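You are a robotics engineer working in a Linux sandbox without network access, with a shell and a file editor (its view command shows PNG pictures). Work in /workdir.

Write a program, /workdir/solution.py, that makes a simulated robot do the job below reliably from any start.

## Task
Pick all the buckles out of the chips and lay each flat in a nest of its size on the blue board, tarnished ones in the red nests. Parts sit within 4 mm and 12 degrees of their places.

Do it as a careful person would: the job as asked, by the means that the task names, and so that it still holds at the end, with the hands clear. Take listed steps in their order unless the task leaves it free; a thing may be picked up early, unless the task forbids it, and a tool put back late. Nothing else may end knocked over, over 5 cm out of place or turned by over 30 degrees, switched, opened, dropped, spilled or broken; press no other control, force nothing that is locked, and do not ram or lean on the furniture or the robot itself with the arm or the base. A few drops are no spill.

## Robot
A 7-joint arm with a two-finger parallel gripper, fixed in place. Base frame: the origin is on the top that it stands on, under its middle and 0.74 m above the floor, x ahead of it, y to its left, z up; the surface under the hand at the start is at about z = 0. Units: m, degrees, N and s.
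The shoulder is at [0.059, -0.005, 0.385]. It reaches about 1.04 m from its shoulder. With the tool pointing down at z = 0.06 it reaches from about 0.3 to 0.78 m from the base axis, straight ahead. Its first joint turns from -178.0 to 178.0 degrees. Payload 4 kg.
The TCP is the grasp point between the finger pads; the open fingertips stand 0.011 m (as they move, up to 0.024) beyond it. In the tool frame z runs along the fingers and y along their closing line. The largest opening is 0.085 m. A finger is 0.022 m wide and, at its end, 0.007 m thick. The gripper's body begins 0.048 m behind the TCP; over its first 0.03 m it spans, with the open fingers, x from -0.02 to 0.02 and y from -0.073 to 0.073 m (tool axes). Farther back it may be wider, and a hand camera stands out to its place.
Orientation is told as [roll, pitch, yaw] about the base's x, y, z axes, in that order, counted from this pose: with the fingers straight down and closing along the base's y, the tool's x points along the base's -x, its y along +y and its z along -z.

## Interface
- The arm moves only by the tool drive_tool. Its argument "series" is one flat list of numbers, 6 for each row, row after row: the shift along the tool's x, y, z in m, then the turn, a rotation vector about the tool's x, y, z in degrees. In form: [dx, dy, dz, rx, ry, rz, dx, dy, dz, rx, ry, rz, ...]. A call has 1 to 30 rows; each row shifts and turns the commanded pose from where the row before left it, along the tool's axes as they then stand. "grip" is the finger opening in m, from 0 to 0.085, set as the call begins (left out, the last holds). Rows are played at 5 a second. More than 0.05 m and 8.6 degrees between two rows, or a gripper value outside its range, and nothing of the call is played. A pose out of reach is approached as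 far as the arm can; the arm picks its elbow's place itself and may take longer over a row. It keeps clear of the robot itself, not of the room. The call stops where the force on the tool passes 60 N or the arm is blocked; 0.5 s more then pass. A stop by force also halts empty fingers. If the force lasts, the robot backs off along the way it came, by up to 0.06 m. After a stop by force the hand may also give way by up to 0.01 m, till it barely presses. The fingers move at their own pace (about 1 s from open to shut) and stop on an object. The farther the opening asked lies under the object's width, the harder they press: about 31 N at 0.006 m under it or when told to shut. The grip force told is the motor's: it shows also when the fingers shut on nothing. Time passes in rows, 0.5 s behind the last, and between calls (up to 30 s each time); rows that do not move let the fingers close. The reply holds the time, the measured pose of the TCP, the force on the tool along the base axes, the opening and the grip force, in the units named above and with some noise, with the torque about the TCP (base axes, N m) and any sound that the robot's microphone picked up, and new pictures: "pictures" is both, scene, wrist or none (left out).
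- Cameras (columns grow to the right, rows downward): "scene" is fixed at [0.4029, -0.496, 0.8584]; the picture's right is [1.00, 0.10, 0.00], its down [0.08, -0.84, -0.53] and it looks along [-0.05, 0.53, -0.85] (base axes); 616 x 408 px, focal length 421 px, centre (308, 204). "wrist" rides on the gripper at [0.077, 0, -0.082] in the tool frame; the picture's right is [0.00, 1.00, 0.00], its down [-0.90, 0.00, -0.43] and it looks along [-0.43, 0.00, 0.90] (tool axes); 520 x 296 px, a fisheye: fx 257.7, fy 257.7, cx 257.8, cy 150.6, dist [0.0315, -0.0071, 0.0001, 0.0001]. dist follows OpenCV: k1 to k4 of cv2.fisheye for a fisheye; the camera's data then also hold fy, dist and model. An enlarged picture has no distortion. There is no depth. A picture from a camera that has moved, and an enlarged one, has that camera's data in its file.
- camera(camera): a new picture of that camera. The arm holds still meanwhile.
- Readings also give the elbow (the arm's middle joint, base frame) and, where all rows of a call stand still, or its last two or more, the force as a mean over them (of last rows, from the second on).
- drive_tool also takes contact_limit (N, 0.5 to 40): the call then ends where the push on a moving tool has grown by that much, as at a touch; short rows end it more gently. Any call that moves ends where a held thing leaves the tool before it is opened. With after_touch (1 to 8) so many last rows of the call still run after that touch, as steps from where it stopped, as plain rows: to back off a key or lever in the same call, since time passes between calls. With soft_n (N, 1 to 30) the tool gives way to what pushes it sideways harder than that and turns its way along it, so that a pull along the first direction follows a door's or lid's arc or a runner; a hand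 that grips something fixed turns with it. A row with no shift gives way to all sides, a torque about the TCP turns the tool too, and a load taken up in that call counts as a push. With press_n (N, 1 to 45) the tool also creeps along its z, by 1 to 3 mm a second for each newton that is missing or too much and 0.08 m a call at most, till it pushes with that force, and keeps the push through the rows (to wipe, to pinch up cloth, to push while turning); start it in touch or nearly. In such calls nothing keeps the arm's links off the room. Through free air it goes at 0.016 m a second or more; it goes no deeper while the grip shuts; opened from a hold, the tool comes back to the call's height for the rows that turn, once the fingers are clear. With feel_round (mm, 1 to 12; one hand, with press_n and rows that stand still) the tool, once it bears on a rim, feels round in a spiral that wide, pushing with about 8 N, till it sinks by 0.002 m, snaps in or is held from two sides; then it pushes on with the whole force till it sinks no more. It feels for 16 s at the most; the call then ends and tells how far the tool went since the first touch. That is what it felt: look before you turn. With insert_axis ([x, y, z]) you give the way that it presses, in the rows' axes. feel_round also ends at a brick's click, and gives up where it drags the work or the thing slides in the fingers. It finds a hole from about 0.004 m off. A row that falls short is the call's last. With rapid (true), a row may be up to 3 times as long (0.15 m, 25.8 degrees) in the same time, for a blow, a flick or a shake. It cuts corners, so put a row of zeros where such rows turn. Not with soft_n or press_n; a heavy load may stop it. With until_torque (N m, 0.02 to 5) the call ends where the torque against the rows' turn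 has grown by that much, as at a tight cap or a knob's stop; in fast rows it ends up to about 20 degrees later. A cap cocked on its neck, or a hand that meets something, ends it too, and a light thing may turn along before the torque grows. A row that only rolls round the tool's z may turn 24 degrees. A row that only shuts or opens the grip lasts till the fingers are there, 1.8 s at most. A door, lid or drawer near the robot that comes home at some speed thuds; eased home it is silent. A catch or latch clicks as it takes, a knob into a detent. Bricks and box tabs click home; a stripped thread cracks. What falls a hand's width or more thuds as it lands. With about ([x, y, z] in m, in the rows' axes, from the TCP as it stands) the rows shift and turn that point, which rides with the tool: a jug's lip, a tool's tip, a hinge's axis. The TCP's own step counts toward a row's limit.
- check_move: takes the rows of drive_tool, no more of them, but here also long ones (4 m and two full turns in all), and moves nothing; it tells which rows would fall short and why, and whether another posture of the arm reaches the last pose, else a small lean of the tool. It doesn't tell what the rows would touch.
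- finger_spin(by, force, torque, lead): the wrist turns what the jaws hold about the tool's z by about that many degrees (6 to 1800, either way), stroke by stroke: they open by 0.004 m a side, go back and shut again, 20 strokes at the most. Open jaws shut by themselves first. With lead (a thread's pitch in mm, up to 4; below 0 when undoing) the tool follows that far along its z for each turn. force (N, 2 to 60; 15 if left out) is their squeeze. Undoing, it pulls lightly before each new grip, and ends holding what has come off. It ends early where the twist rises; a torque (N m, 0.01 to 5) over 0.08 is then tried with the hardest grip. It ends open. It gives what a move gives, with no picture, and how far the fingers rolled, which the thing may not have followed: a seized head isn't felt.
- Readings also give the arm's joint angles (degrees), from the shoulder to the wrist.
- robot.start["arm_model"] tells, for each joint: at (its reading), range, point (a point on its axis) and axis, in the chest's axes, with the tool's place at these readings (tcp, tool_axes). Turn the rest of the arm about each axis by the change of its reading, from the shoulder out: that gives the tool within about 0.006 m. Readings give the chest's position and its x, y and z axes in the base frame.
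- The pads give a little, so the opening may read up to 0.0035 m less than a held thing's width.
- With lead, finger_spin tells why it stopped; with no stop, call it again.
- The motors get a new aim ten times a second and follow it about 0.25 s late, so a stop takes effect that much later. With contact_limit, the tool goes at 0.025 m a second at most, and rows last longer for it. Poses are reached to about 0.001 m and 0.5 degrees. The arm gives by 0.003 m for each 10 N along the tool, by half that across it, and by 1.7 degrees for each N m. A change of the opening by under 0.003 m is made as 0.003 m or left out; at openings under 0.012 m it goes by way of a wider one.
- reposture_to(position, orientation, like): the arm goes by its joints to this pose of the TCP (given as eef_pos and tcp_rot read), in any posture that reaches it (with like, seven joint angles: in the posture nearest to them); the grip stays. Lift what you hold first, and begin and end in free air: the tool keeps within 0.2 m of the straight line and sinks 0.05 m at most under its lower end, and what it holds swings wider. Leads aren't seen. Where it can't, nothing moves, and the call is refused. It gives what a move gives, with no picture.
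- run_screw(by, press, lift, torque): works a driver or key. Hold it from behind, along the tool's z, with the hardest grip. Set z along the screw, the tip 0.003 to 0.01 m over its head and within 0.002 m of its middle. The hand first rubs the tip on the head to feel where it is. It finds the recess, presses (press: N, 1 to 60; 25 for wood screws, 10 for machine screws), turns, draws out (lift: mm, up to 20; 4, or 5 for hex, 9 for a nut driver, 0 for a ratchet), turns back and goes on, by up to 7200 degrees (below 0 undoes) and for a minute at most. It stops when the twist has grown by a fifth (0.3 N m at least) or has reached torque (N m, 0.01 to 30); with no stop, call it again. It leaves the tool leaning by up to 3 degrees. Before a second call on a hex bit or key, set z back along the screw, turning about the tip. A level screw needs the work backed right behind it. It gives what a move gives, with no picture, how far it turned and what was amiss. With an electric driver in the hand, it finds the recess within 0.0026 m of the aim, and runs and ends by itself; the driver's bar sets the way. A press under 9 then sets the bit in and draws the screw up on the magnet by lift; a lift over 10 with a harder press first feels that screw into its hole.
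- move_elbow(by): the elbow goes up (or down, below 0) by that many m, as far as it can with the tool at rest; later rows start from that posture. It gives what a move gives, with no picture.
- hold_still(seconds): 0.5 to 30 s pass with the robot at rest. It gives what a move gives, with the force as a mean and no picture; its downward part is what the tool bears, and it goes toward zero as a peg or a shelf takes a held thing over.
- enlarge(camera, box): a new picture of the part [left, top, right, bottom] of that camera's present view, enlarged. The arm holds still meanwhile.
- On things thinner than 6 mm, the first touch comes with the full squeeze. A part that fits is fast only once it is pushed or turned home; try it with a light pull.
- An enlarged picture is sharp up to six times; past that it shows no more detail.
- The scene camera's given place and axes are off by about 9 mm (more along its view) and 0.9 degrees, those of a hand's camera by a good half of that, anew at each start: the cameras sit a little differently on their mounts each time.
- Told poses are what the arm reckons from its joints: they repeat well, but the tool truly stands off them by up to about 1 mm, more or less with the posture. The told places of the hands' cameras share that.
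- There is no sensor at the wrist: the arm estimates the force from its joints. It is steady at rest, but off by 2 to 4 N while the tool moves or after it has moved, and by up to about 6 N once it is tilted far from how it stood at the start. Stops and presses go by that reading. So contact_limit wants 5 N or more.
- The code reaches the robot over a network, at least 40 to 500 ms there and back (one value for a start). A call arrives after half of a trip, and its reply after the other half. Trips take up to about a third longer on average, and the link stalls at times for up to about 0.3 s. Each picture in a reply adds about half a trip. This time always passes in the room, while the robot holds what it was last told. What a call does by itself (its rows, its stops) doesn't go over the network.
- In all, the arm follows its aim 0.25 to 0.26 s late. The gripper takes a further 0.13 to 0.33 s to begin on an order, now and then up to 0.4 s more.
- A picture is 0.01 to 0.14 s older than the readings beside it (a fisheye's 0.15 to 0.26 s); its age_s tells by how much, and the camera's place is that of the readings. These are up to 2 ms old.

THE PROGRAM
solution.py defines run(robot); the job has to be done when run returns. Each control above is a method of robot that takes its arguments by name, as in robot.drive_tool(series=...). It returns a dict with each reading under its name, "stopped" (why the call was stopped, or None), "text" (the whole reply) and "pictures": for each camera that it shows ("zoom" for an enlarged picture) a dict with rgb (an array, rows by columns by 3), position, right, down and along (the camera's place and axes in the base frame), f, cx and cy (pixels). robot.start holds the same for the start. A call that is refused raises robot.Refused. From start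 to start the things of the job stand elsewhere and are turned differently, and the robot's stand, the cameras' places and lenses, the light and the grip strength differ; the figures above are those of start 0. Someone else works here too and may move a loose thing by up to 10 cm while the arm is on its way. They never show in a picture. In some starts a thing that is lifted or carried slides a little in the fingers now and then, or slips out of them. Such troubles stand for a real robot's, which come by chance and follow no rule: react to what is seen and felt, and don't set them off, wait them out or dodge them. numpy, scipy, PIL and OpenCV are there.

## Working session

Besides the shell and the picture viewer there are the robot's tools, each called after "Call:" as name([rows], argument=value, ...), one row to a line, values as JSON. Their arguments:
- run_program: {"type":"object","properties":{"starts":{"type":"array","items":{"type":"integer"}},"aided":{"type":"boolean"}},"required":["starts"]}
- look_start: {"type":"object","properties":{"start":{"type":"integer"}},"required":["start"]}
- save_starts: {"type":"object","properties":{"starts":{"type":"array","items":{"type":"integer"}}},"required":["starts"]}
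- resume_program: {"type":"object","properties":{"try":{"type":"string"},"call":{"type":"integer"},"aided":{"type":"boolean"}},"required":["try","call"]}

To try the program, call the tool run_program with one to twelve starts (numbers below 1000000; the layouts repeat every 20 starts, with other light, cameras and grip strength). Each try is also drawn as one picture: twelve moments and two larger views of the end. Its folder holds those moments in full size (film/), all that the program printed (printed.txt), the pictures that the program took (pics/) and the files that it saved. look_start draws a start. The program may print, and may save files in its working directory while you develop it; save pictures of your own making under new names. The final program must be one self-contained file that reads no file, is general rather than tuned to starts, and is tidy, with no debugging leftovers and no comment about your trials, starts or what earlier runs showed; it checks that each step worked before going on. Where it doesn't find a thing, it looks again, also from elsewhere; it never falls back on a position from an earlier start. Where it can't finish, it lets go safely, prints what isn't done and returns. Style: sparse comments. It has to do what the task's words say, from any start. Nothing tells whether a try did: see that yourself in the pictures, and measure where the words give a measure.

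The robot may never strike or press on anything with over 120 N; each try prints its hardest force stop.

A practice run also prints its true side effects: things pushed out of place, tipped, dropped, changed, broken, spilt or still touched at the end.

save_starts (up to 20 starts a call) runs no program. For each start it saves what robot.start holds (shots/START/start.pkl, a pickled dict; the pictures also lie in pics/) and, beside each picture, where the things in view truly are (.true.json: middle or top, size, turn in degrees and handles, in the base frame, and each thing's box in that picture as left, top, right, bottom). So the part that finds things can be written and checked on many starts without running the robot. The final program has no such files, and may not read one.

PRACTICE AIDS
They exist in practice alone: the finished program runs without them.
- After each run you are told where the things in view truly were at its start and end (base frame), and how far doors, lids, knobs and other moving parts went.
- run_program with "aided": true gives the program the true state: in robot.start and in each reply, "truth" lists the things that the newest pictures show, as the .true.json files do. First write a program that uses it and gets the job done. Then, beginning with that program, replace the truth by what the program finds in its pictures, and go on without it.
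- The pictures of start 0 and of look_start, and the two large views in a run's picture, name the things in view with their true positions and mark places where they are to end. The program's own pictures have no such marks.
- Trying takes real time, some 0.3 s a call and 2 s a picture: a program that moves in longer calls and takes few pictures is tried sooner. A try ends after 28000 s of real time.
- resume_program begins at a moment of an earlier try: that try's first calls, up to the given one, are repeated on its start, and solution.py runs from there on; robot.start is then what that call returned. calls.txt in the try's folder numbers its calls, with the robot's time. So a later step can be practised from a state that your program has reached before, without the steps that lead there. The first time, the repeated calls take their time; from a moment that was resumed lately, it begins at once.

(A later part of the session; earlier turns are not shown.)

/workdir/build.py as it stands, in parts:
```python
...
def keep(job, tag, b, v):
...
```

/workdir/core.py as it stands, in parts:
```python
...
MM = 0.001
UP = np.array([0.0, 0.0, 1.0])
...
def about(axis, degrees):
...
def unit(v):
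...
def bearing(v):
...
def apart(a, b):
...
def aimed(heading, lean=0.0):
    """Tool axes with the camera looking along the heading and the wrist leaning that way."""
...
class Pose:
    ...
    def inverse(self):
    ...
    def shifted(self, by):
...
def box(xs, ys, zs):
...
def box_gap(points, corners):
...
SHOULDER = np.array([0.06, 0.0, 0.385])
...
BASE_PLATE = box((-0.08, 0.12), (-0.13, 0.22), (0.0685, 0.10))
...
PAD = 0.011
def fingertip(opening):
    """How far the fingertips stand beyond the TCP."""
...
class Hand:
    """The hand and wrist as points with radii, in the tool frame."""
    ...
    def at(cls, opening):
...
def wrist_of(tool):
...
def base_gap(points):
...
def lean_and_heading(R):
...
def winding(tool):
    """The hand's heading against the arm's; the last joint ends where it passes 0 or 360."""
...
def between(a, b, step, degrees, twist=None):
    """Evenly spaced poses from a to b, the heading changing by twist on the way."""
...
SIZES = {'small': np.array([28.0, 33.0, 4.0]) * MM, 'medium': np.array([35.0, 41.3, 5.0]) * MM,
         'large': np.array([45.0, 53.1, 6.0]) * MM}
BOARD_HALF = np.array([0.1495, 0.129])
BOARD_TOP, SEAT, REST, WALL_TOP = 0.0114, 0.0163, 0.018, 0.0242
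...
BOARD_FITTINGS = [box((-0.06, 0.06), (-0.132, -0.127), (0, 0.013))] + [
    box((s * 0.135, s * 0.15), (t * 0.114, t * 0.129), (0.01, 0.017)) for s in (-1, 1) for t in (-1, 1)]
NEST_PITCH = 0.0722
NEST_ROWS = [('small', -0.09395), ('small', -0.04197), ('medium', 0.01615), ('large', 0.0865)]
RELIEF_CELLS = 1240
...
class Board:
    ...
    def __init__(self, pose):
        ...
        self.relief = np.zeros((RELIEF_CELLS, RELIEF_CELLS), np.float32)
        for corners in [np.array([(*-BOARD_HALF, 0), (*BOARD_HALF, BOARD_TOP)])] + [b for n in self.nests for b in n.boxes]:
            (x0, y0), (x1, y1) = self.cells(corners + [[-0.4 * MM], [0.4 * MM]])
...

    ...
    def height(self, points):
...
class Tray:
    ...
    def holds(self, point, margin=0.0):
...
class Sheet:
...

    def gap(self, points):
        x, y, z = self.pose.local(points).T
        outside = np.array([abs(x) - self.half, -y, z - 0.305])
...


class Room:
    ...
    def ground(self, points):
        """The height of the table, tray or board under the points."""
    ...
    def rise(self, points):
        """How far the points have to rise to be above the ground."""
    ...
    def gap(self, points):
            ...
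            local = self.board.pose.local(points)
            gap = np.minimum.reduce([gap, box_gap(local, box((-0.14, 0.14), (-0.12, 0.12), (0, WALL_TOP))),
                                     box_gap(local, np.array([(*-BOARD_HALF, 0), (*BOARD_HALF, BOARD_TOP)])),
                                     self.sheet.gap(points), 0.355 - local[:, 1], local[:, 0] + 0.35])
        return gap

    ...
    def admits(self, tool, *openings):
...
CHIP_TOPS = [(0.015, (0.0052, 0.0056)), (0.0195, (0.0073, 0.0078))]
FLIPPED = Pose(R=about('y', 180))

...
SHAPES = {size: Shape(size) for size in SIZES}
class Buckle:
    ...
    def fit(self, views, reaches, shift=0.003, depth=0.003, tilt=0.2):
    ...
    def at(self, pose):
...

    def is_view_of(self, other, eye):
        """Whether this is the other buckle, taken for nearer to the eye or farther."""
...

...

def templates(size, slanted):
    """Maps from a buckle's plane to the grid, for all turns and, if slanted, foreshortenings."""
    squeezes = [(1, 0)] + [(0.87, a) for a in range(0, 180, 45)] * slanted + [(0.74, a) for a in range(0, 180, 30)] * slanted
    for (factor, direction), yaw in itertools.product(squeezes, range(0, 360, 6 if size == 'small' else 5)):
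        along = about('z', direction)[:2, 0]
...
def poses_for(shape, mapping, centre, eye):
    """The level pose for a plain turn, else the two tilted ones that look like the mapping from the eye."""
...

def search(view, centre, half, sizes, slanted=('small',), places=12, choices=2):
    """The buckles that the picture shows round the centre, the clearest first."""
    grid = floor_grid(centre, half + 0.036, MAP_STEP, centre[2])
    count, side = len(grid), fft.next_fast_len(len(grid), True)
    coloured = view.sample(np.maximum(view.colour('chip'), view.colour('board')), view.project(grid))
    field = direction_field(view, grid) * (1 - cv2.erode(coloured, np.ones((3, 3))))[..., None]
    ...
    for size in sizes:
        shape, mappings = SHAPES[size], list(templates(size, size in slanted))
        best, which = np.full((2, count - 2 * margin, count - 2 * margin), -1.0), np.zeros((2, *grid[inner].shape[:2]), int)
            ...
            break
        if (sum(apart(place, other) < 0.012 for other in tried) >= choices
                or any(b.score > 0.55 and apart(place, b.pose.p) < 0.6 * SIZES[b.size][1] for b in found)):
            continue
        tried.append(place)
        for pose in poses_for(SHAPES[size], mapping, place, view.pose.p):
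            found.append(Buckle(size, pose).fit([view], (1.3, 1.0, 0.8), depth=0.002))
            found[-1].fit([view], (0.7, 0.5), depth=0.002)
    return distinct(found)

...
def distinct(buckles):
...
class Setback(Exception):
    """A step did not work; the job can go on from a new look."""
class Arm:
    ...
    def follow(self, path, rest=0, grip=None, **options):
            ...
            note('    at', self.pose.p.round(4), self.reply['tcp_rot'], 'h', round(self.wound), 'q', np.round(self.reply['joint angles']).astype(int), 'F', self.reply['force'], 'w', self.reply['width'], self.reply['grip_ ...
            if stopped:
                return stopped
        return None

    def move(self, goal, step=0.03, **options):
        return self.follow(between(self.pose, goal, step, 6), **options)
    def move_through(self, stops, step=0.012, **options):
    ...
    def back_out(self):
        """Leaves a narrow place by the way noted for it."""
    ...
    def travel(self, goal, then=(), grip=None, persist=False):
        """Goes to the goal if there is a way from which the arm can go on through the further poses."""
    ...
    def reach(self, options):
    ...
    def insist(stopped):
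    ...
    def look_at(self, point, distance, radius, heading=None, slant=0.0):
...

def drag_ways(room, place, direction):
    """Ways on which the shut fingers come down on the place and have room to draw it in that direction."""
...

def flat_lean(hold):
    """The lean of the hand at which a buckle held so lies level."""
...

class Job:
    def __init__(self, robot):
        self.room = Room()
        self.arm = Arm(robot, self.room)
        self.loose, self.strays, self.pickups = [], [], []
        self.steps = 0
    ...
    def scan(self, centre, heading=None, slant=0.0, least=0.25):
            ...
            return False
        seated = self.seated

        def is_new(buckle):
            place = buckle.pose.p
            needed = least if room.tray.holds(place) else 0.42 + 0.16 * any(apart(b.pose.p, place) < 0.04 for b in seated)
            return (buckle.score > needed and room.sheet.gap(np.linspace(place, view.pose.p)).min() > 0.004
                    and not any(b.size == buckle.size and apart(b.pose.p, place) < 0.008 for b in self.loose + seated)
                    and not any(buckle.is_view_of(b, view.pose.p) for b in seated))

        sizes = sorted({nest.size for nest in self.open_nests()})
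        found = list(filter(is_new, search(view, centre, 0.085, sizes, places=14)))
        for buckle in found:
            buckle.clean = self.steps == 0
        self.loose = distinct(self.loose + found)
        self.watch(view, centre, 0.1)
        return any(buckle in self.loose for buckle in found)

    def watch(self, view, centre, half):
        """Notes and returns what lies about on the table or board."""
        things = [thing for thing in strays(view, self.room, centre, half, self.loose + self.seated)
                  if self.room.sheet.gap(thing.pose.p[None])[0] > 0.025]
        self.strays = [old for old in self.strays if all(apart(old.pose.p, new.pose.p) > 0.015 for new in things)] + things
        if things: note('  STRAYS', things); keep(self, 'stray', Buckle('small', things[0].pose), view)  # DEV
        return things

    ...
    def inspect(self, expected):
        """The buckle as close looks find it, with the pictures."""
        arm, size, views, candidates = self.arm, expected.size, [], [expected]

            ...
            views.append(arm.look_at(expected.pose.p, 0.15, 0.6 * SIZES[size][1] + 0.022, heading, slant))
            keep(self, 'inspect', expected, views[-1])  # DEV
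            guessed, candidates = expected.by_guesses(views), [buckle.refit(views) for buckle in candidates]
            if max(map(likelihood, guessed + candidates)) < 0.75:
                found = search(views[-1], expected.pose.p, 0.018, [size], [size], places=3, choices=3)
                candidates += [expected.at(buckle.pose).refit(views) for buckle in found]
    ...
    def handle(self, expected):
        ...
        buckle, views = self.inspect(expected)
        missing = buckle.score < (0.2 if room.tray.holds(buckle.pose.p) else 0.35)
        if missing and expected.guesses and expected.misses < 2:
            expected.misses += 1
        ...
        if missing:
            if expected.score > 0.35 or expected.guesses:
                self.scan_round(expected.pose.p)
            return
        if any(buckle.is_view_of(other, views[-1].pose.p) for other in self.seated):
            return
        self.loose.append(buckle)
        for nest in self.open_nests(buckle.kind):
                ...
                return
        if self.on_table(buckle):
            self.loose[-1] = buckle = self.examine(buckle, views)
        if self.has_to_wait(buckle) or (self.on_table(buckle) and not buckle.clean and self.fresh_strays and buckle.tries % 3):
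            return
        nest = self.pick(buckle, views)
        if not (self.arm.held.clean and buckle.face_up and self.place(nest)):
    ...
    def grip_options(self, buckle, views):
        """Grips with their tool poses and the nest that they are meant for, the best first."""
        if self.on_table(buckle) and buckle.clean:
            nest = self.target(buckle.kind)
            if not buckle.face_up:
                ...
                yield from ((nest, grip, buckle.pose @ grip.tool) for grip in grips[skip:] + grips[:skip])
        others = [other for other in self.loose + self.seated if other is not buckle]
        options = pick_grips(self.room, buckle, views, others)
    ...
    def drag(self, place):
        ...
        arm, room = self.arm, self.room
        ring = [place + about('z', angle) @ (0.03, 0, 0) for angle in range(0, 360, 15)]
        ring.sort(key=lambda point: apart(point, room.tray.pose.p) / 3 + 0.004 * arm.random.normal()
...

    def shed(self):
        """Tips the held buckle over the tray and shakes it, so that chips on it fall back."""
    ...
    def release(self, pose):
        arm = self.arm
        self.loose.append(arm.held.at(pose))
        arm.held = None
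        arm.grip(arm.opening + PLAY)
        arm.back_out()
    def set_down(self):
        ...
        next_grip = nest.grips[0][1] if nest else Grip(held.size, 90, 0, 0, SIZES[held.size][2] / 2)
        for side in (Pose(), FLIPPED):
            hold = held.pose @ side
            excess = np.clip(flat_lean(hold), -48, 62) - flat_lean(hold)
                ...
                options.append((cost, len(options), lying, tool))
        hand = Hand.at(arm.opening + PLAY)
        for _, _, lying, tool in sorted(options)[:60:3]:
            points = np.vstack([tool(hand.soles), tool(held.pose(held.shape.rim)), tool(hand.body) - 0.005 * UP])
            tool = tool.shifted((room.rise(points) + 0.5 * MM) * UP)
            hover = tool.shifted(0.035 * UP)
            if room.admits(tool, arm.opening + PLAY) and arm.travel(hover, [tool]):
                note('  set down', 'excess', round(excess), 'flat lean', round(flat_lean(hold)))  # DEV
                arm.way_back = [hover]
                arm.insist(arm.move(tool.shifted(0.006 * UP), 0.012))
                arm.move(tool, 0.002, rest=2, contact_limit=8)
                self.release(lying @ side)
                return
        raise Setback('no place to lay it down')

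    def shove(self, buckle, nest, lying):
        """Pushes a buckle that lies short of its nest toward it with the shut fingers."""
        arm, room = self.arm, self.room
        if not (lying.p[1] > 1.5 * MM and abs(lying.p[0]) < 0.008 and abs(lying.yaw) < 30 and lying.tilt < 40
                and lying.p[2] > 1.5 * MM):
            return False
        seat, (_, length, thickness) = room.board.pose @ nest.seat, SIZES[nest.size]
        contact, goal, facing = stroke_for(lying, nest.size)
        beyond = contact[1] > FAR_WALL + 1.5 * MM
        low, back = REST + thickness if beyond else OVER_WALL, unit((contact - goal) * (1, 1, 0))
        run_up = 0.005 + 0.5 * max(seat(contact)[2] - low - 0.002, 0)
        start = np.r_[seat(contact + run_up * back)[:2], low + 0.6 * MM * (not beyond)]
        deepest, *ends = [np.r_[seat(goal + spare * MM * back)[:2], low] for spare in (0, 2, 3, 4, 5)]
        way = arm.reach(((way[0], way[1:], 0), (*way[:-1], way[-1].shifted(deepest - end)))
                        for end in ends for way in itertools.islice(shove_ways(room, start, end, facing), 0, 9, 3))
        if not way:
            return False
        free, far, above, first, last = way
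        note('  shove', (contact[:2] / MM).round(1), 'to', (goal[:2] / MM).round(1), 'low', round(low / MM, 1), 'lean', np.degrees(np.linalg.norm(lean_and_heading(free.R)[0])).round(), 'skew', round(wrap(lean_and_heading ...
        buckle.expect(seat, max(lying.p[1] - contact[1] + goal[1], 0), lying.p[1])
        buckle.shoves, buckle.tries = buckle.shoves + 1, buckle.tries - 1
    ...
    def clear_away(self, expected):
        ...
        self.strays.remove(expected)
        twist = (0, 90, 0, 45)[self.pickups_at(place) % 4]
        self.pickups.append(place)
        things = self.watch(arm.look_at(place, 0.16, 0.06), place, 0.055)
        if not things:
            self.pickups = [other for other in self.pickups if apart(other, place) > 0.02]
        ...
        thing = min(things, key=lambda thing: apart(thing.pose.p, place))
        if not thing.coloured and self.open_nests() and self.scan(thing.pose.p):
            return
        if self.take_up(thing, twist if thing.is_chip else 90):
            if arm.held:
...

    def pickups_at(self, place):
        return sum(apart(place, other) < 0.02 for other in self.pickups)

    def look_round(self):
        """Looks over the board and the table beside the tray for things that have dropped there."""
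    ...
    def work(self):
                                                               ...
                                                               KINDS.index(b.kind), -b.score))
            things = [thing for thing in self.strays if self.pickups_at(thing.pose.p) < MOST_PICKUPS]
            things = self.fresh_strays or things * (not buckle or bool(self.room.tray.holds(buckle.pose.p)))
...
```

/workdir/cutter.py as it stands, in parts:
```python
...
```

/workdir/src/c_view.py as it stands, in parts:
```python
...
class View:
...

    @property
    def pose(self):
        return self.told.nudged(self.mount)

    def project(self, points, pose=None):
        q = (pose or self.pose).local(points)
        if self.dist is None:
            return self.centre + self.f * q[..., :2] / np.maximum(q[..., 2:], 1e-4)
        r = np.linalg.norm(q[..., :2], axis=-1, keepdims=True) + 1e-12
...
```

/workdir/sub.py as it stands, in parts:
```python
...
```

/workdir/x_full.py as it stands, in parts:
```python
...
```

```bash
cd /workdir && cat > e9.py <<'E'
from cutter import *
# ---- search
cut('e', "def templates(size, slanted):", "    for (factor, direction), yaw", '''def templates(size, slants):
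    """Maps from a buckle's plane to the grid, for all turns and so many steps of foreshortening."""
    squeezes = [(factor, 180 * i / count) for factor, count in FORESHORTENINGS[:slants + 1] for i in range(count)]
''')
sub('e', "FLIPPED = Pose(", "FORESHORTENINGS = [(1, 1), (0.87, 4), (0.74, 6), (0.6, 9), (0.47, 12)]\nFLIPPED = Pose(")
sub('e', '''def search(view, centre, half, sizes, slanted=('small',), places=12, choices=2):
    """The buckles that the picture shows round the centre, the clearest first."""
''', '''def search(view, centre, half, sizes, known, slants, places, choices):
    """The buckles that the picture shows round the centre beside the known ones, the clearest first."""
''')
sub('e', "np.maximum(view.colour('chip'), view.colour('board')), view.project(grid))", "np.maximum(view.colour('chip'), view.colour('board') * (slants < 3)), view.project(grid))")
sub('e', "list(templates(size, size in slanted))", "list(templates(size, max(slants, 2 * (size == 'small'))))")
sub('e', '''        tried.append(place)
        for pose in poses_for(SHAPES[size], mapping, place, view.pose.p):
            found.append(Buckle(size, pose).fit([view], (1.3, 1.0, 0.8), depth=0.002))
            found[-1].fit([view], (0.7, 0.5), depth=0.002)
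''', '''        tried.append(place)
        for pose in poses_for(SHAPES[size], mapping, place, view.pose.p):
            buckle = Buckle(size, pose).fit([view], (1.3, 1.0, 0.8), depth=0.002).fit([view], (0.7, 0.5), depth=0.002)
            found += [buckle] * (not buckle.is_one_of(known, view))
''')
sub('e', '''        if (sum(apart(place, other) < 0.012 for other in tried) >= choices
''', '''        if (sum(apart(place, other) < 0.012 for other in tried) >= choices or any(apart(place, b.pose.p) < 0.006 for b in known)
''')
cut('e', "    def is_view_of(self, other, eye):", "    @property\n    def laden", '''    def is_one_of(self, others, view):
        """Whether this is one of the other buckles, taken for nearer to the eye or farther."""
        eye = view.pose.p
        return any(np.linalg.norm(np.cross(other.pose.p - eye, unit(self.pose.p - eye))) < 0.004
                   and abs(self.pose.R[:, 1] @ other.pose.R[:, 1]) > 0.95 for other in others)

''')
sub('e', '''    @property
    def face_up(self):''', '''    @property
    def steep(self):
        return self.frame.tilt > 35

    @property
    def face_up(self):''')
# ---- room
sub('d', '''box_gap(local, box((-0.14, 0.14), (-0.12, 0.12), (0, WALL_TOP))),
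                                     box_gap(local, np.array([(*-BOARD_HALF, 0), (*BOARD_HALF, BOARD_TOP)])),
''', '''*(box_gap(local, corners) for corners in BOARD_BULK),
                                     box_gap(abs(local), BOARD_FITTINGS[-1]),
''')
sub('d', "NEST_PITCH = 0.0722\n", '''BOARD_BULK = [box(*np.outer(BOARD_HALF, (-1, 1)), (0, BOARD_TOP)), box((-0.129, 0.129), (-0.118, 0), (0, WALL_TOP)),
              box((-0.137, 0.137), (-0.012, 0.12), (0, WALL_TOP))]
NEST_PITCH = 0.0722
''')
sub('d', "for corners in [np.array([(*-BOARD_HALF, 0), (*BOARD_HALF, BOARD_TOP)])] + [b for n in self.nests for b in n.boxes]:", "for corners in BOARD_BULK[:1] + [b for n in self.nests for b in n.boxes]:")
sub('d', '''    def gap(self, points):
        gap = np.minimum(base_gap''', '''    def hindrance(self, place, shift):
        """How much stands in the way of a thing that is drawn so far, and round the place where it ends."""
        end = place + shift
        path = np.vstack([floor_grid(point, 0.012, 0.004, 0).reshape(-1, 3) for point in np.linspace(place, end, 4)[1:]])
        around = floor_grid(end, 0.045, 0.006, 0).reshape(-1, 3)
        leeway = np.r_[base_gap(np.array([end, (*end[:2], BASE_PLATE[:, 2].mean())])), self.sheet.gap(end[None])]
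        return (12 * np.maximum(self.ground(path) - place[2], 0).mean() + 3 * self.ground(around).mean()
                - 0.6 * np.minimum(leeway, 0.13).sum())

    def gap(self, points):
        gap = np.minimum(base_gap''')
# ---- drag
cut('g', "def drag_ways(room, place, direction):", "def flat_lean", '''def drag_ways(room, place, shift):
    """Ways on which the shut fingers come down on the place and have room to draw it so far."""
    frame = about('z', bearing(shift))
    spots = [(0, 0), (4, 0), (8, 0), (4, 5), (4, -5), (12, 0), (8, 8), (8, -8), (0, 9), (0, -9)]
    for spot, lean, turn_by in itertools.product(spots, (0, 45, 62), (0, 45, -45, 90, -90, 180)):
        R = aimed(bearing(shift) + turn_by, lean)
        tool = Pose(place + frame @ (*spot, 0) * MM - R @ (-PAD * (lean > 0), 0, fingertip(0)), R)
        last = tool.shifted(shift)
        if all(room.rise(pose(Hand.at(0).tips)) < MM for pose in [tool, *between(tool, last, 0.007, 6)]) and room.admits(last, 0):
            way = way_down(room, tool, 0)
            if way:
                yield [*way, tool]


''')
cut('h', "        ring = [place + about('z', angle)", "    def shed(self):", '''        shifts = [about('z', angle) @ (length, 0, 0) for angle in range(0, 360, 15) for length in (0.02, 0.04)]
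        shifts.sort(key=lambda shift: room.hindrance(place, shift) + 0.002 * arm.random.normal())
        choice = arm.reach(itertools.islice((((way[0], way[1:], 0), (way, shift)) for shift in shifts[:16]
                                             for way in itertools.islice(drag_ways(room, place, shift), 0, 6, 3)), 8))
        if not choice:
            return np.zeros(3)
        way, shift = choice
        note('  DRAG', (place / MM).round(), (shift / MM).round(), 'lean', np.degrees(np.linalg.norm(lean_and_heading(way[0].R)[0])).round())  # DEV
        self.doubts, arm.way_back = [], way[-2::-1]
        arm.insist(arm.move_through(way[1:-1], 0.005, contact_limit=12))
        lowest = way[-1].shifted(np.clip(room.rise(way[-1](Hand.at(0).tips)) + 0.5 * MM, -0.008, 0) * UP)
        if arm.move(lowest, 0.0015, rest=1, contact_limit=6) or arm.pose.p[2] > lowest.p[2] + 0.5 * MM:
            arm.move(arm.pose.shifted(-0.002 * UP), rest=1)
        start = arm.pose.p
        arm.move(arm.pose.shifted(shift), 0.004, contact_limit=15)
        shift = (arm.pose.p - start) * (1, 1, 0)
        arm.way_back = [pose.shifted(shift) for pose in arm.way_back]
        arm.back_out()
        return 0.8 * shift

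''')
# ---- finding
sub('h', "self.loose, self.strays, self.pickups = [], [], []", "self.loose, self.strays = [], []\n        self.pickups, self.doubts = [], []  # where strays were gone for, and where close looks found no buckle")
cut('h', "        seated = self.seated\n\n        def is_new", "    def watch(self", '''        seated = self.seated

        def needed(place):
            return least if room.tray.holds(place) else 0.42 + 0.16 * any(apart(b.pose.p, place) < 0.04 for b in seated)

        found = search(view, centre, 0.085, self.wanted_sizes, seated, slants=0, places=14, choices=2)
        added = self.add([buckle for buckle in found if buckle.score > needed(buckle.pose.p)], view)
        self.watch(view, centre, 0.1)
        return added

    def add(self, found, view):
        """Adds those buckles to the loose ones that are not known yet; tells whether there was any."""
        def is_new(buckle):
            place = buckle.pose.p
            return (self.room.sheet.gap(np.linspace(place, view.pose.p)).min() > 0.004 and count_near(self.doubts, place) < 2
                    and not any(b.size == buckle.size and apart(b.pose.p, place) < 0.008 for b in self.loose + self.seated))

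        found = list(filter(is_new, found))
        for buckle in found:
            buckle.clean = self.steps == 0
        self.loose = distinct(self.loose + found)
        return any(buckle in self.loose for buckle in found)

''')
sub('h', '''    @property
    def fresh_strays(self):
        return [thing for thing in self.strays if self.pickups_at(thing.pose.p) < 3]
''', '''    @property
    def fresh_strays(self):
        return [thing for thing in self.strays if count_near(self.pickups, thing.pose.p) < 3]

    @property
    def wanted_sizes(self):
        return sorted({nest.size for nest in self.open_nests()})
''')
sub('h', '''    def pickups_at(self, place):
        return sum(apart(place, other) < 0.02 for other in self.pickups)

''', '')
sub('h', "self.pickups_at(thing.pose.p) < MOST_PICKUPS", "count_near(self.pickups, thing.pose.p) < MOST_PICKUPS")
sub('h', "[self.pickups_at(place) % 4]", "[count_near(self.pickups, place) % 4]")
sub('h', "\n\nclass Job:", '''

def count_near(places, place):
    return sum(apart(place, other) < 0.02 for other in places)


class Job:''')
cut('h', "        arm, size, views, candidates = self.arm, expected.size, [], [expected]", "            keep(self, 'inspect'", '''        arm, size, views, candidates, buckle = self.arm, expected.size, [], [expected], expected
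        wedged = expected.steep and not self.room.tray.holds(expected.pose.p)

        def likelihood(candidate):
            turned = expected.clean and candidate.pose.R[:, 1] @ expected.pose.R[:, 1] < 0
            return candidate.score + 0.12 * (candidate in guessed) - 0.15 * turned - candidate.is_one_of(self.seated, views[0])

        looks = [(0, 0), (50, 20), (-100, 20)]
        for turn_by, slant in looks[expected.tries // 3 % 2:][:2]:
            heading = bearing(-buckle.frame.R[:, 2]) if wedged and views else lean_and_heading(arm.pose.R)[1] + turn_by
            views.append(arm.look_at(expected.pose.p, 0.15, 0.6 * SIZES[size][1] + 0.022, heading, slant))
''')
sub('h', "search(views[-1], expected.pose.p, 0.018, [size], [size], places=3, choices=3)", "search(views[-1], expected.pose.p, 0.018, [size], self.seated, 2 + 2 * wedged, places=3, choices=3)")
sub('h', '''        missing = buckle.score < (0.2 if room.tray.holds(buckle.pose.p) else 0.35)
''', '''        missing = (buckle.score < (0.2 if room.tray.holds(buckle.pose.p) or expected.steep and buckle.steep else 0.35)
                   or buckle.is_one_of(self.seated, views[0]))
''')
sub('h', '''            if expected.score > 0.35 or expected.guesses:
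                self.scan_round(expected.pose.p)
            return
        if any(buckle.is_view_of(other, views[-1].pose.p) for other in self.seated):
            return
''', '''            self.doubts += [expected.pose.p] * (not room.tray.holds(expected.pose.p))
            if expected.score > 0.35 or expected.guesses:
                self.scan_round(expected.pose.p)
            return
''')
sub('h', '''        if self.on_table(buckle):
            self.loose[-1] = buckle = self.examine(buckle, views)
''', '''        if self.on_table(buckle):
            buckle.clean = False
            if base_gap(buckle.pose.p[None])[0] > 0.03 and not buckle.steep:
                self.loose[-1] = buckle = self.examine(buckle, views)
''')
cut('h', '''        if self.on_table(buckle) and buckle.clean:
            nest = self.target''', "        others = [other for other in self.loose", '''        if self.on_table(buckle) and buckle.clean and buckle.misses % 3 < 2:
            nest, grips = self.target(buckle.kind) if buckle.face_up else None, []
            if nest:
                grips = [grip for cost, grip in nest.grips if cost < nest.grips[0][0] + 2]
                grips = np.roll(grips, -(nest.tries // 2))
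            elif not buckle.face_up:
                grips = [Grip(buckle.size, heading, 62, 0, SIZES[buckle.size][2] / 2) for heading in (90, 270)]
            for grip in grips:
                if self.room.rise((buckle.frame @ grip.tool)(Hand.at(grip.width + PLAY).tips)) < 1.2 * MM:
                    yield nest, grip, buckle.frame @ grip.tool
''')
sub('h', '''        self.loose.append(arm.held.at(pose))
        arm.held = None
''', '''        self.loose.append(arm.held.at(pose))
        arm.held, self.doubts = None, []
''')
# ---- set down
cut('h', "        for side in (Pose(), FLIPPED):\n            hold = held.pose @ side", "        raise Setback('no place to lay it down')", '''        hand = Hand.at(arm.opening + PLAY)
        rim, body = held.pose(held.shape.rim), hand.body
        backmost = next(lean for lean in range(-48, 1, 2)
                        if (body @ aimed(0, lean)[2]).min() > (np.vstack([rim, hand.soles]) @ aimed(0, lean)[2]).min() + 0.002)
        for side in (Pose(), FLIPPED):
            hold = held.pose @ side
            excess = np.clip(flat_lean(hold), backmost, 62) - flat_lean(hold)
            if abs(excess) < 80:
                break
            next_grip = Grip(held.size, 90, 62, 0, SIZES[held.size][2] / 2)
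        tipped = Pose(hold.p, about('y', -excess) @ hold.R)
        options = []
        for (x, y), yaw in itertools.product(STATIONS, range(0, 360, 15)):
            lying = Pose(room.board.pose((x, y, SIZES[held.size][2] / 2)), about('z', yaw))
            tool, regrip = lying @ tipped.inverse(), lying @ next_grip.tool
            points = np.vstack([tool(hand.soles), tool(rim), tool(body) - 0.003 * UP])
            tool = tool.shifted((0.5 * MM - points[:, 2].min()) * UP)
            nearest = min((apart(other.pose.p, lying.p) for other in self.loose + self.strays), default=1)
            if nearest > 0.05 and room.admits(tool, arm.opening + PLAY) and room.admits(regrip, next_grip.width + 0.03):
                span = np.linalg.norm(wrist_of(regrip) - SHOULDER)
                cost = (abs(winding(tool) - arm.wound) / 150 + abs(winding(regrip) - winding(tool)) / 150
                        + abs(span - 0.45) / 0.1 + 5 * (not 25 < winding(regrip) < 345)
                        + 5 * (apart(arm.tip, lying.p) < 0.06) + 10 * (nearest < 0.075))
                options.append((cost, len(options), lying, tool))
        for _, _, lying, tool in sorted(options)[:60:3]:
            hover = tool.shifted(0.035 * UP)
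            if room.admits(hover, arm.opening + PLAY) and arm.travel(hover, [tool]):
                note('  set down', 'excess', round(excess), 'flat lean', round(flat_lean(hold)), 'low', round(tool(rim)[:, 2].min() / MM, 1))  # DEV
                arm.way_back = [hover]
                arm.insist(arm.move(tool.shifted(0.006 * UP), 0.012))
                arm.move(tool, 0.002, rest=2, contact_limit=8)
                self.release(lying @ side)
                return
''')
# ---- strays
sub('h', '''        things = self.watch(arm.look_at(place, 0.16, 0.06), place, 0.055)
''', '''        view = arm.look_at(place, 0.16, 0.06)
        things = self.watch(view, place, 0.055)
''')
sub('h', '''        if not thing.coloured and self.open_nests() and self.scan(thing.pose.p):
            return
''', '''        if not thing.coloured and self.open_nests():
            centre = np.r_[thing.pose.p[:2], 0.025 if self.room.board.height(thing.pose.p[None])[0] else 0.011]
            found = search(view, centre, 0.02, self.wanted_sizes, self.seated, slants=4, places=3, choices=4)
            note('  wedged?', found[:2])  # DEV
            if self.scan(centre) or self.add([buckle for buckle in found[:1] if buckle.score > 0.25], view):
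                return
        self.doubts = []
''')
sub('f', "            if stopped:\n                return stopped\n        return None\n\n    def move(self", "            if 'thud' in self.reply['text'] or 'sound' in self.reply['text']: note('SOUND', [x for x in self.reply['text'].splitlines() if 'thud' in x or 'sound' in x])  # DEV\n            if stopped:\n                return stopped\n        return None\n\n    def move(self")
E
python3 e9.py && grep -n "is_view_of\|pickups_at\|search(" src/*.py | cut -c1-150; cat t36.py
```

```text
src/e_buckle.py:185:def search(view, centre, half, sizes, known, slants, places, choices):
src/h_job.py:102:        found = search(view, centre, 0.085, self.wanted_sizes, seated, slants=0, places=14, choices=2)
src/h_job.py:169:                found = search(views[-1], expected.pose.p, 0.018, [size], self.seated, 2 + 2 * wedged, places=3, choices=3)
src/h_job.py:584:            found = search(view, centre, 0.02, self.wanted_sizes, self.seated, slants=4, places=3, choices=4)
import json, types, os, importlib.util, sys
os.makedirs('/tmp/t36', exist_ok=True); os.chdir('/tmp/t36')
spec = importlib.util.spec_from_file_location('S', '/workdir/solution.py'); S = importlib.util.module_from_spec(spec); spec.loader.exec_module(S)
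globals().update({k: v for k, v in vars(S).items() if not k.startswith('__')})
import pickle
start = pickle.load(open('/workdir/shots/0/start.pkl', 'rb'))
class Refused(Exception): pass
class Robot:
    Refused = Refused; block = 0; force = 5.0
    def __init__(s): s.start = dict(start); s.pose = Pose(start['eef_pos'], DOWN); s.w = 0.085
    def reply(s, **k):
        e = Rotation.from_matrix(s.pose.R @ DOWN).as_euler('xyz', degrees=True)
        return dict(s.start, eef_pos=s.pose.p.tolist(), tcp_rot=e.tolist(), width=s.w, grip_force=s.force*(s.w<=s.block), stopped=None, **k)
    def drive_tool(s, series, grip=None, **k):
        for r in np.reshape(series, (-1, 6)): s.pose = s.pose @ Pose(r[:3], turn(np.radians(r[3:])))
        if grip is not None: s.w = max(grip, s.block)
        return s.reply()
    def check_move(s, series): return {}
    def hold_still(s, seconds): return s.reply()
    def move_elbow(s, by): return s.reply()
    def enlarge(s, camera, box):
        c = s.pose @ CAMERA
        return s.reply(pictures={'zoom': dict(rgb=np.random.randint(0, 255, (600, 600, 3)).astype(np.uint8), position=c.p, right=c.R[:, 0], down=c.R[:, 1], along=c.R[:, 2], f=900, cx=300, cy=450)})
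job = Job(Robot()); room = job.room
room.board = Board(Pose((0.086, 0.266, 0))); room.sheet = Sheet(room.board); room.tray = Tray(room.board.pose @ Pose((0.37, 0.006, 0)))
room.sheet.half = 0.212; room.sheet.foot = room.board.pose @ Pose((0.17, 0.16, 0))
for i in (0, 1):
    nest = room.board.nests[i]; b = Buckle('small', Pose()); b.expect(room.board.pose @ nest.seat, 0.004, 0.004); job.loose = [b]
    job.arm.travel(Pose((0.1, 0.33, 0.2), aimed(90)))
    print(job.shove(b, nest, resting(0.004)), len(b.guesses))
    job.handle(b); print(job.loose, b.misses)
b = Buckle('small', Pose((0.4, 0, 0.002))); print(job.check_side(b, []))
print(os.listdir('views'))

import time
R = job.arm.robot; job.loose = []; job.steps = 1
for blk, L, chip in ((0.009, 0.014, 1), (0.033, 0.036, 0)):
    t0 = time.time(); R.block = blk
    th = Stray(np.random.rand(300, 3) * (L, 0.006, 0) + room.board.pose((0.4, -0.23, 0.004)), chip)
    print(th, job.take_up(th, 0 if chip else 90), job.arm.held, time.time() - t0)
    job.set_down() if job.arm.held else job.put_back()
    print(job.loose)
R.block = 0; job.strays = [th]; job.clear_away(th); job.look_round(); print(job.strays)
b = Buckle('small', room.tray.pose @ Pose((0.15, 0.1, 0.008))); job.loose = [b]; print(job.drag(b.pose.p)); job.recover(); print(b)
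for p in ((0.108, -0.067, 0.004), (0.116, 0.04, 0.002), (0.1, -0.1, 0.002), (0.154, 0.211, 0.014)):
    t0 = time.time(); print(p, job.drag(np.array(p)), time.time() - t0)
v = job.arm.look_at(b.pose.p, 0.15, 0.04); b.covered = 0.1
b.score = -1; R.block = 0.0332; R.force = 25
job.attempt(job.pick, b, [v]); job.arm.held = None
b = Buckle('small', Pose((0.125, 0.04, 0.002), about('z', 20))); b.score = -1; job.loose = [b]; v = job.arm.look_at(b.pose.p, 0.15, 0.04)
job.attempt(job.pick, b, [v]); print(job.arm.held); job.attempt(job.place, None)
print(os.popen('grep -v "    at" log.txt | tail -32 | cut -c1-150').read())
```

```bash
cd /workdir && sed -i 's/stopped=None, \*\*k)/stopped=None, text="", **k)/' t36.py && python3 build.py x_full.py && time python3 t36.py 2>&1 | cut -c1-170 | tail -48; grep -a -m3 -o '"text".\{0,600\}' runs/022_start103/calls.txt; head -c 600 runs/022_start103/calls.txt
```

```text
[<small [ 49.9 172.   20. ] yaw 0.0 tilt 0.0 s 0.00 c 0.00 b 0.00>] 1
<small [400.2   0.    2.1] yaw 60.2 tilt 178.7 s -0.02 c 0.04 b -0.10>
['017.pkl', '013.pkl', '008.pkl', '002.pkl', '004.pkl', '011.pkl', '014.pkl', '003.pkl', '005.pkl', '007.pkl', '001.pkl', '012.pkl', '015.pkl', '006.pkl', '010.pkl', '016
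<stray [493.  39.   4.] 14x6 chip True> True None 0.24773859977722168
[]
<stray [504.  39.   4.] 36x6 chip False> True <small [ 0.   0.  11.9] yaw 0.0 tilt 90.0 s 0.50 c 0.00 b 0.00> 0.2676820755004883
[<small [626.  -4.   2.] yaw 120.0 tilt 0.0 s 0.50 c 0.00 b 0.00>]
[<stray [-65. 333.  20.] 7x5 chip True>, <stray [125. 164.  20.] 10x5 chip True>, <stray [327.  88.   4.] 17x8 chip True>, <stray [632. -42.   4.] 20x11 chip True>, <stra
[-0.02262742 -0.02262742  0.        ]
<small [606. 372.   8.] yaw 0.0 tilt 0.0 s 0.00 c 0.00 b 0.00>
(0.108, -0.067, 0.004) [0.032 0.    0.   ] 0.18759465217590332
(0.116, 0.04, 0.002) [0.03090963 0.00828221 0.        ] 0.15592193603515625
(0.1, -0.1, 0.002) [ 0.02771281 -0.016       0.        ] 0.0937509536743164
(0.154, 0.211, 0.014) [0.01545481 0.0041411  0.        ] 0.8317809104919434
<small [-7.6 -0.  23.1] yaw -0.0 tilt 135.0 s -1.00 c 0.00 b 0.00>
  15 grips for small [-36. -94.] [(15.6, <grip h 90 lean 44 along 6.2 sink 2.0 bite 2.3 span 4.5>)]
  17 grips for small [-108.  -42.] [(1.9, <grip h 90 lean 50 along -2.1 sink 2.0 bite 2.5 span 5.0>)]
  19 grips for small [-36. -42.] [(2.0, <grip h 90 lean 40 along 2.1 sink 2.0 bite 2.4 span 5.0>)]
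  22 grips for small [ 36. -42.] [(2.0, <grip h 90 lean 40 along 2.1 sink 2.0 bite 2.4 span 5.0>)]
  23 grips for small [108. -42.] [(1.9, <grip h 90 lean 35 along 0.0 sink 2.0 bite 2.5 span 5.0>)]
  24   set down excess -28 flat lean 90 low 8.0
  24   STRAYS [<stray [-65. 333.  20.] 7x5 chip True>]
  24   STRAYS [<stray [125. 164.  20.] 10x5 chip True>]
  24   STRAYS [<stray [327.  88.   4.] 17x8 chip True>]
  25   STRAYS [<stray [632. -42.   4.] 20x11 chip True>, <stray [584.   1.   4.] 8x8 chip True>, <stray [625.  27.   4.] 34x23 chip False>]
  25   STRAYS [<stray [666. 355.   4.] 10x6 chip True>, <stray [626. 440.   4.] 31x23 chip False>]
  26   STRAYS [<stray [261. 193.   4.] 10x6 chip True>, <stray [240. 236.   4.] 10x8 chip True>]
  26   DRAG [606. 372.   8.] [-28. -28.   0.] lean 0.0
  26   DRAG [108. -67.   4.] [40.  0.  0.] lean 62.0
  26   DRAG [116.  40.   2.] [39. 10.  0.] lean 62.0
  26   DRAG [ 100. -100.    2.] [ 35. -20.   0.] lean 62.0
  27   DRAG [154. 211.  14.] [19.  5.  0.] lean 45.0
  28   option 3.4 risk 0.0 of 287
  28   grip <grip h 0 lean 0 along 0.0 sink 4.5 bite 4.4 span 15.7> for None
  28   again <small [606.3 372.    7.9] yaw -1.8 tilt 0.5 s 0.04 c 0.02 b -0.09>
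  28   closed 33.2 of 33.2 high 0.0 25
  28   soft lift [0. 0. 0.] None
  28   shed 62 0
  28   held <small [565.5 345.6  50.6] yaw -90.7 tilt 61.8 s 0.09 c 0.04 b -0.08> was -0.0 change [-2.2 -0.5 -2.9] [-2.3 -0.3 -2.1] 
  28 SETBACK no buckle shows in the fingers
  29   option 7.0 risk 0.0 of 690
  29   grip <grip h 0 lean 45 along 2.1 sink 3.0 bite 1.7 span 3.4> for None
  29   again <small [124.7  39.8   2.1] yaw 18.6 tilt 0.4 s -0.03 c 0.02 b -0.10>
  29   closed 33.2 of 33.2 high 0.0 25
  29   place small [ 36. -42.] drop 7.4 short 0.0
  29   held <small [128.9 224.5  36.2] yaw -1.2 tilt 17.2 s 0.04 c 0.02 b -0.10> was -0.05 change [-0.3  0.5  1. ] [-4.1 16.7 -1.2] 
  29 SETBACK no buckle shows in the fingers

1 0.9 s drive_tool
2 1.1 s check_move
3 4.2 s drive_tool
4 5.3 s hold_still
5 5.4 s camera
6 5.5 s check_move
7 7.9 s drive_tool
8 9.0 s hold_still
9 9.1 s camera
10 9.2 s check_move
11 11.4 s drive_tool
12 12.4 s hold_still
13 12.5 s camera
14 14.5 s check_move
15 17.9 s drive_tool
16 19.0 s hold_still
17 19.1 s enlarge
18 19.3 s check_move
19 22.5 s drive_tool
20 23.6 s hold_still
21 23.7 s enlarge
22 23.9 s check_move
23 26.9 s drive_tool
24 30.1 s drive_tool
25 31.1 s hold_still
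26 31.2 s enlarge
27 31.4 s check_move
28 34.6 s drive_tool
29 35.7 s hold_still
30 35.8 s enlarge
31 39.4 s che
real	0m30.111s
user	0m29.883s
sys	0m0.263s
```

```bash
cd /workdir && cp -r src src_023
```

```text
(no output)
```

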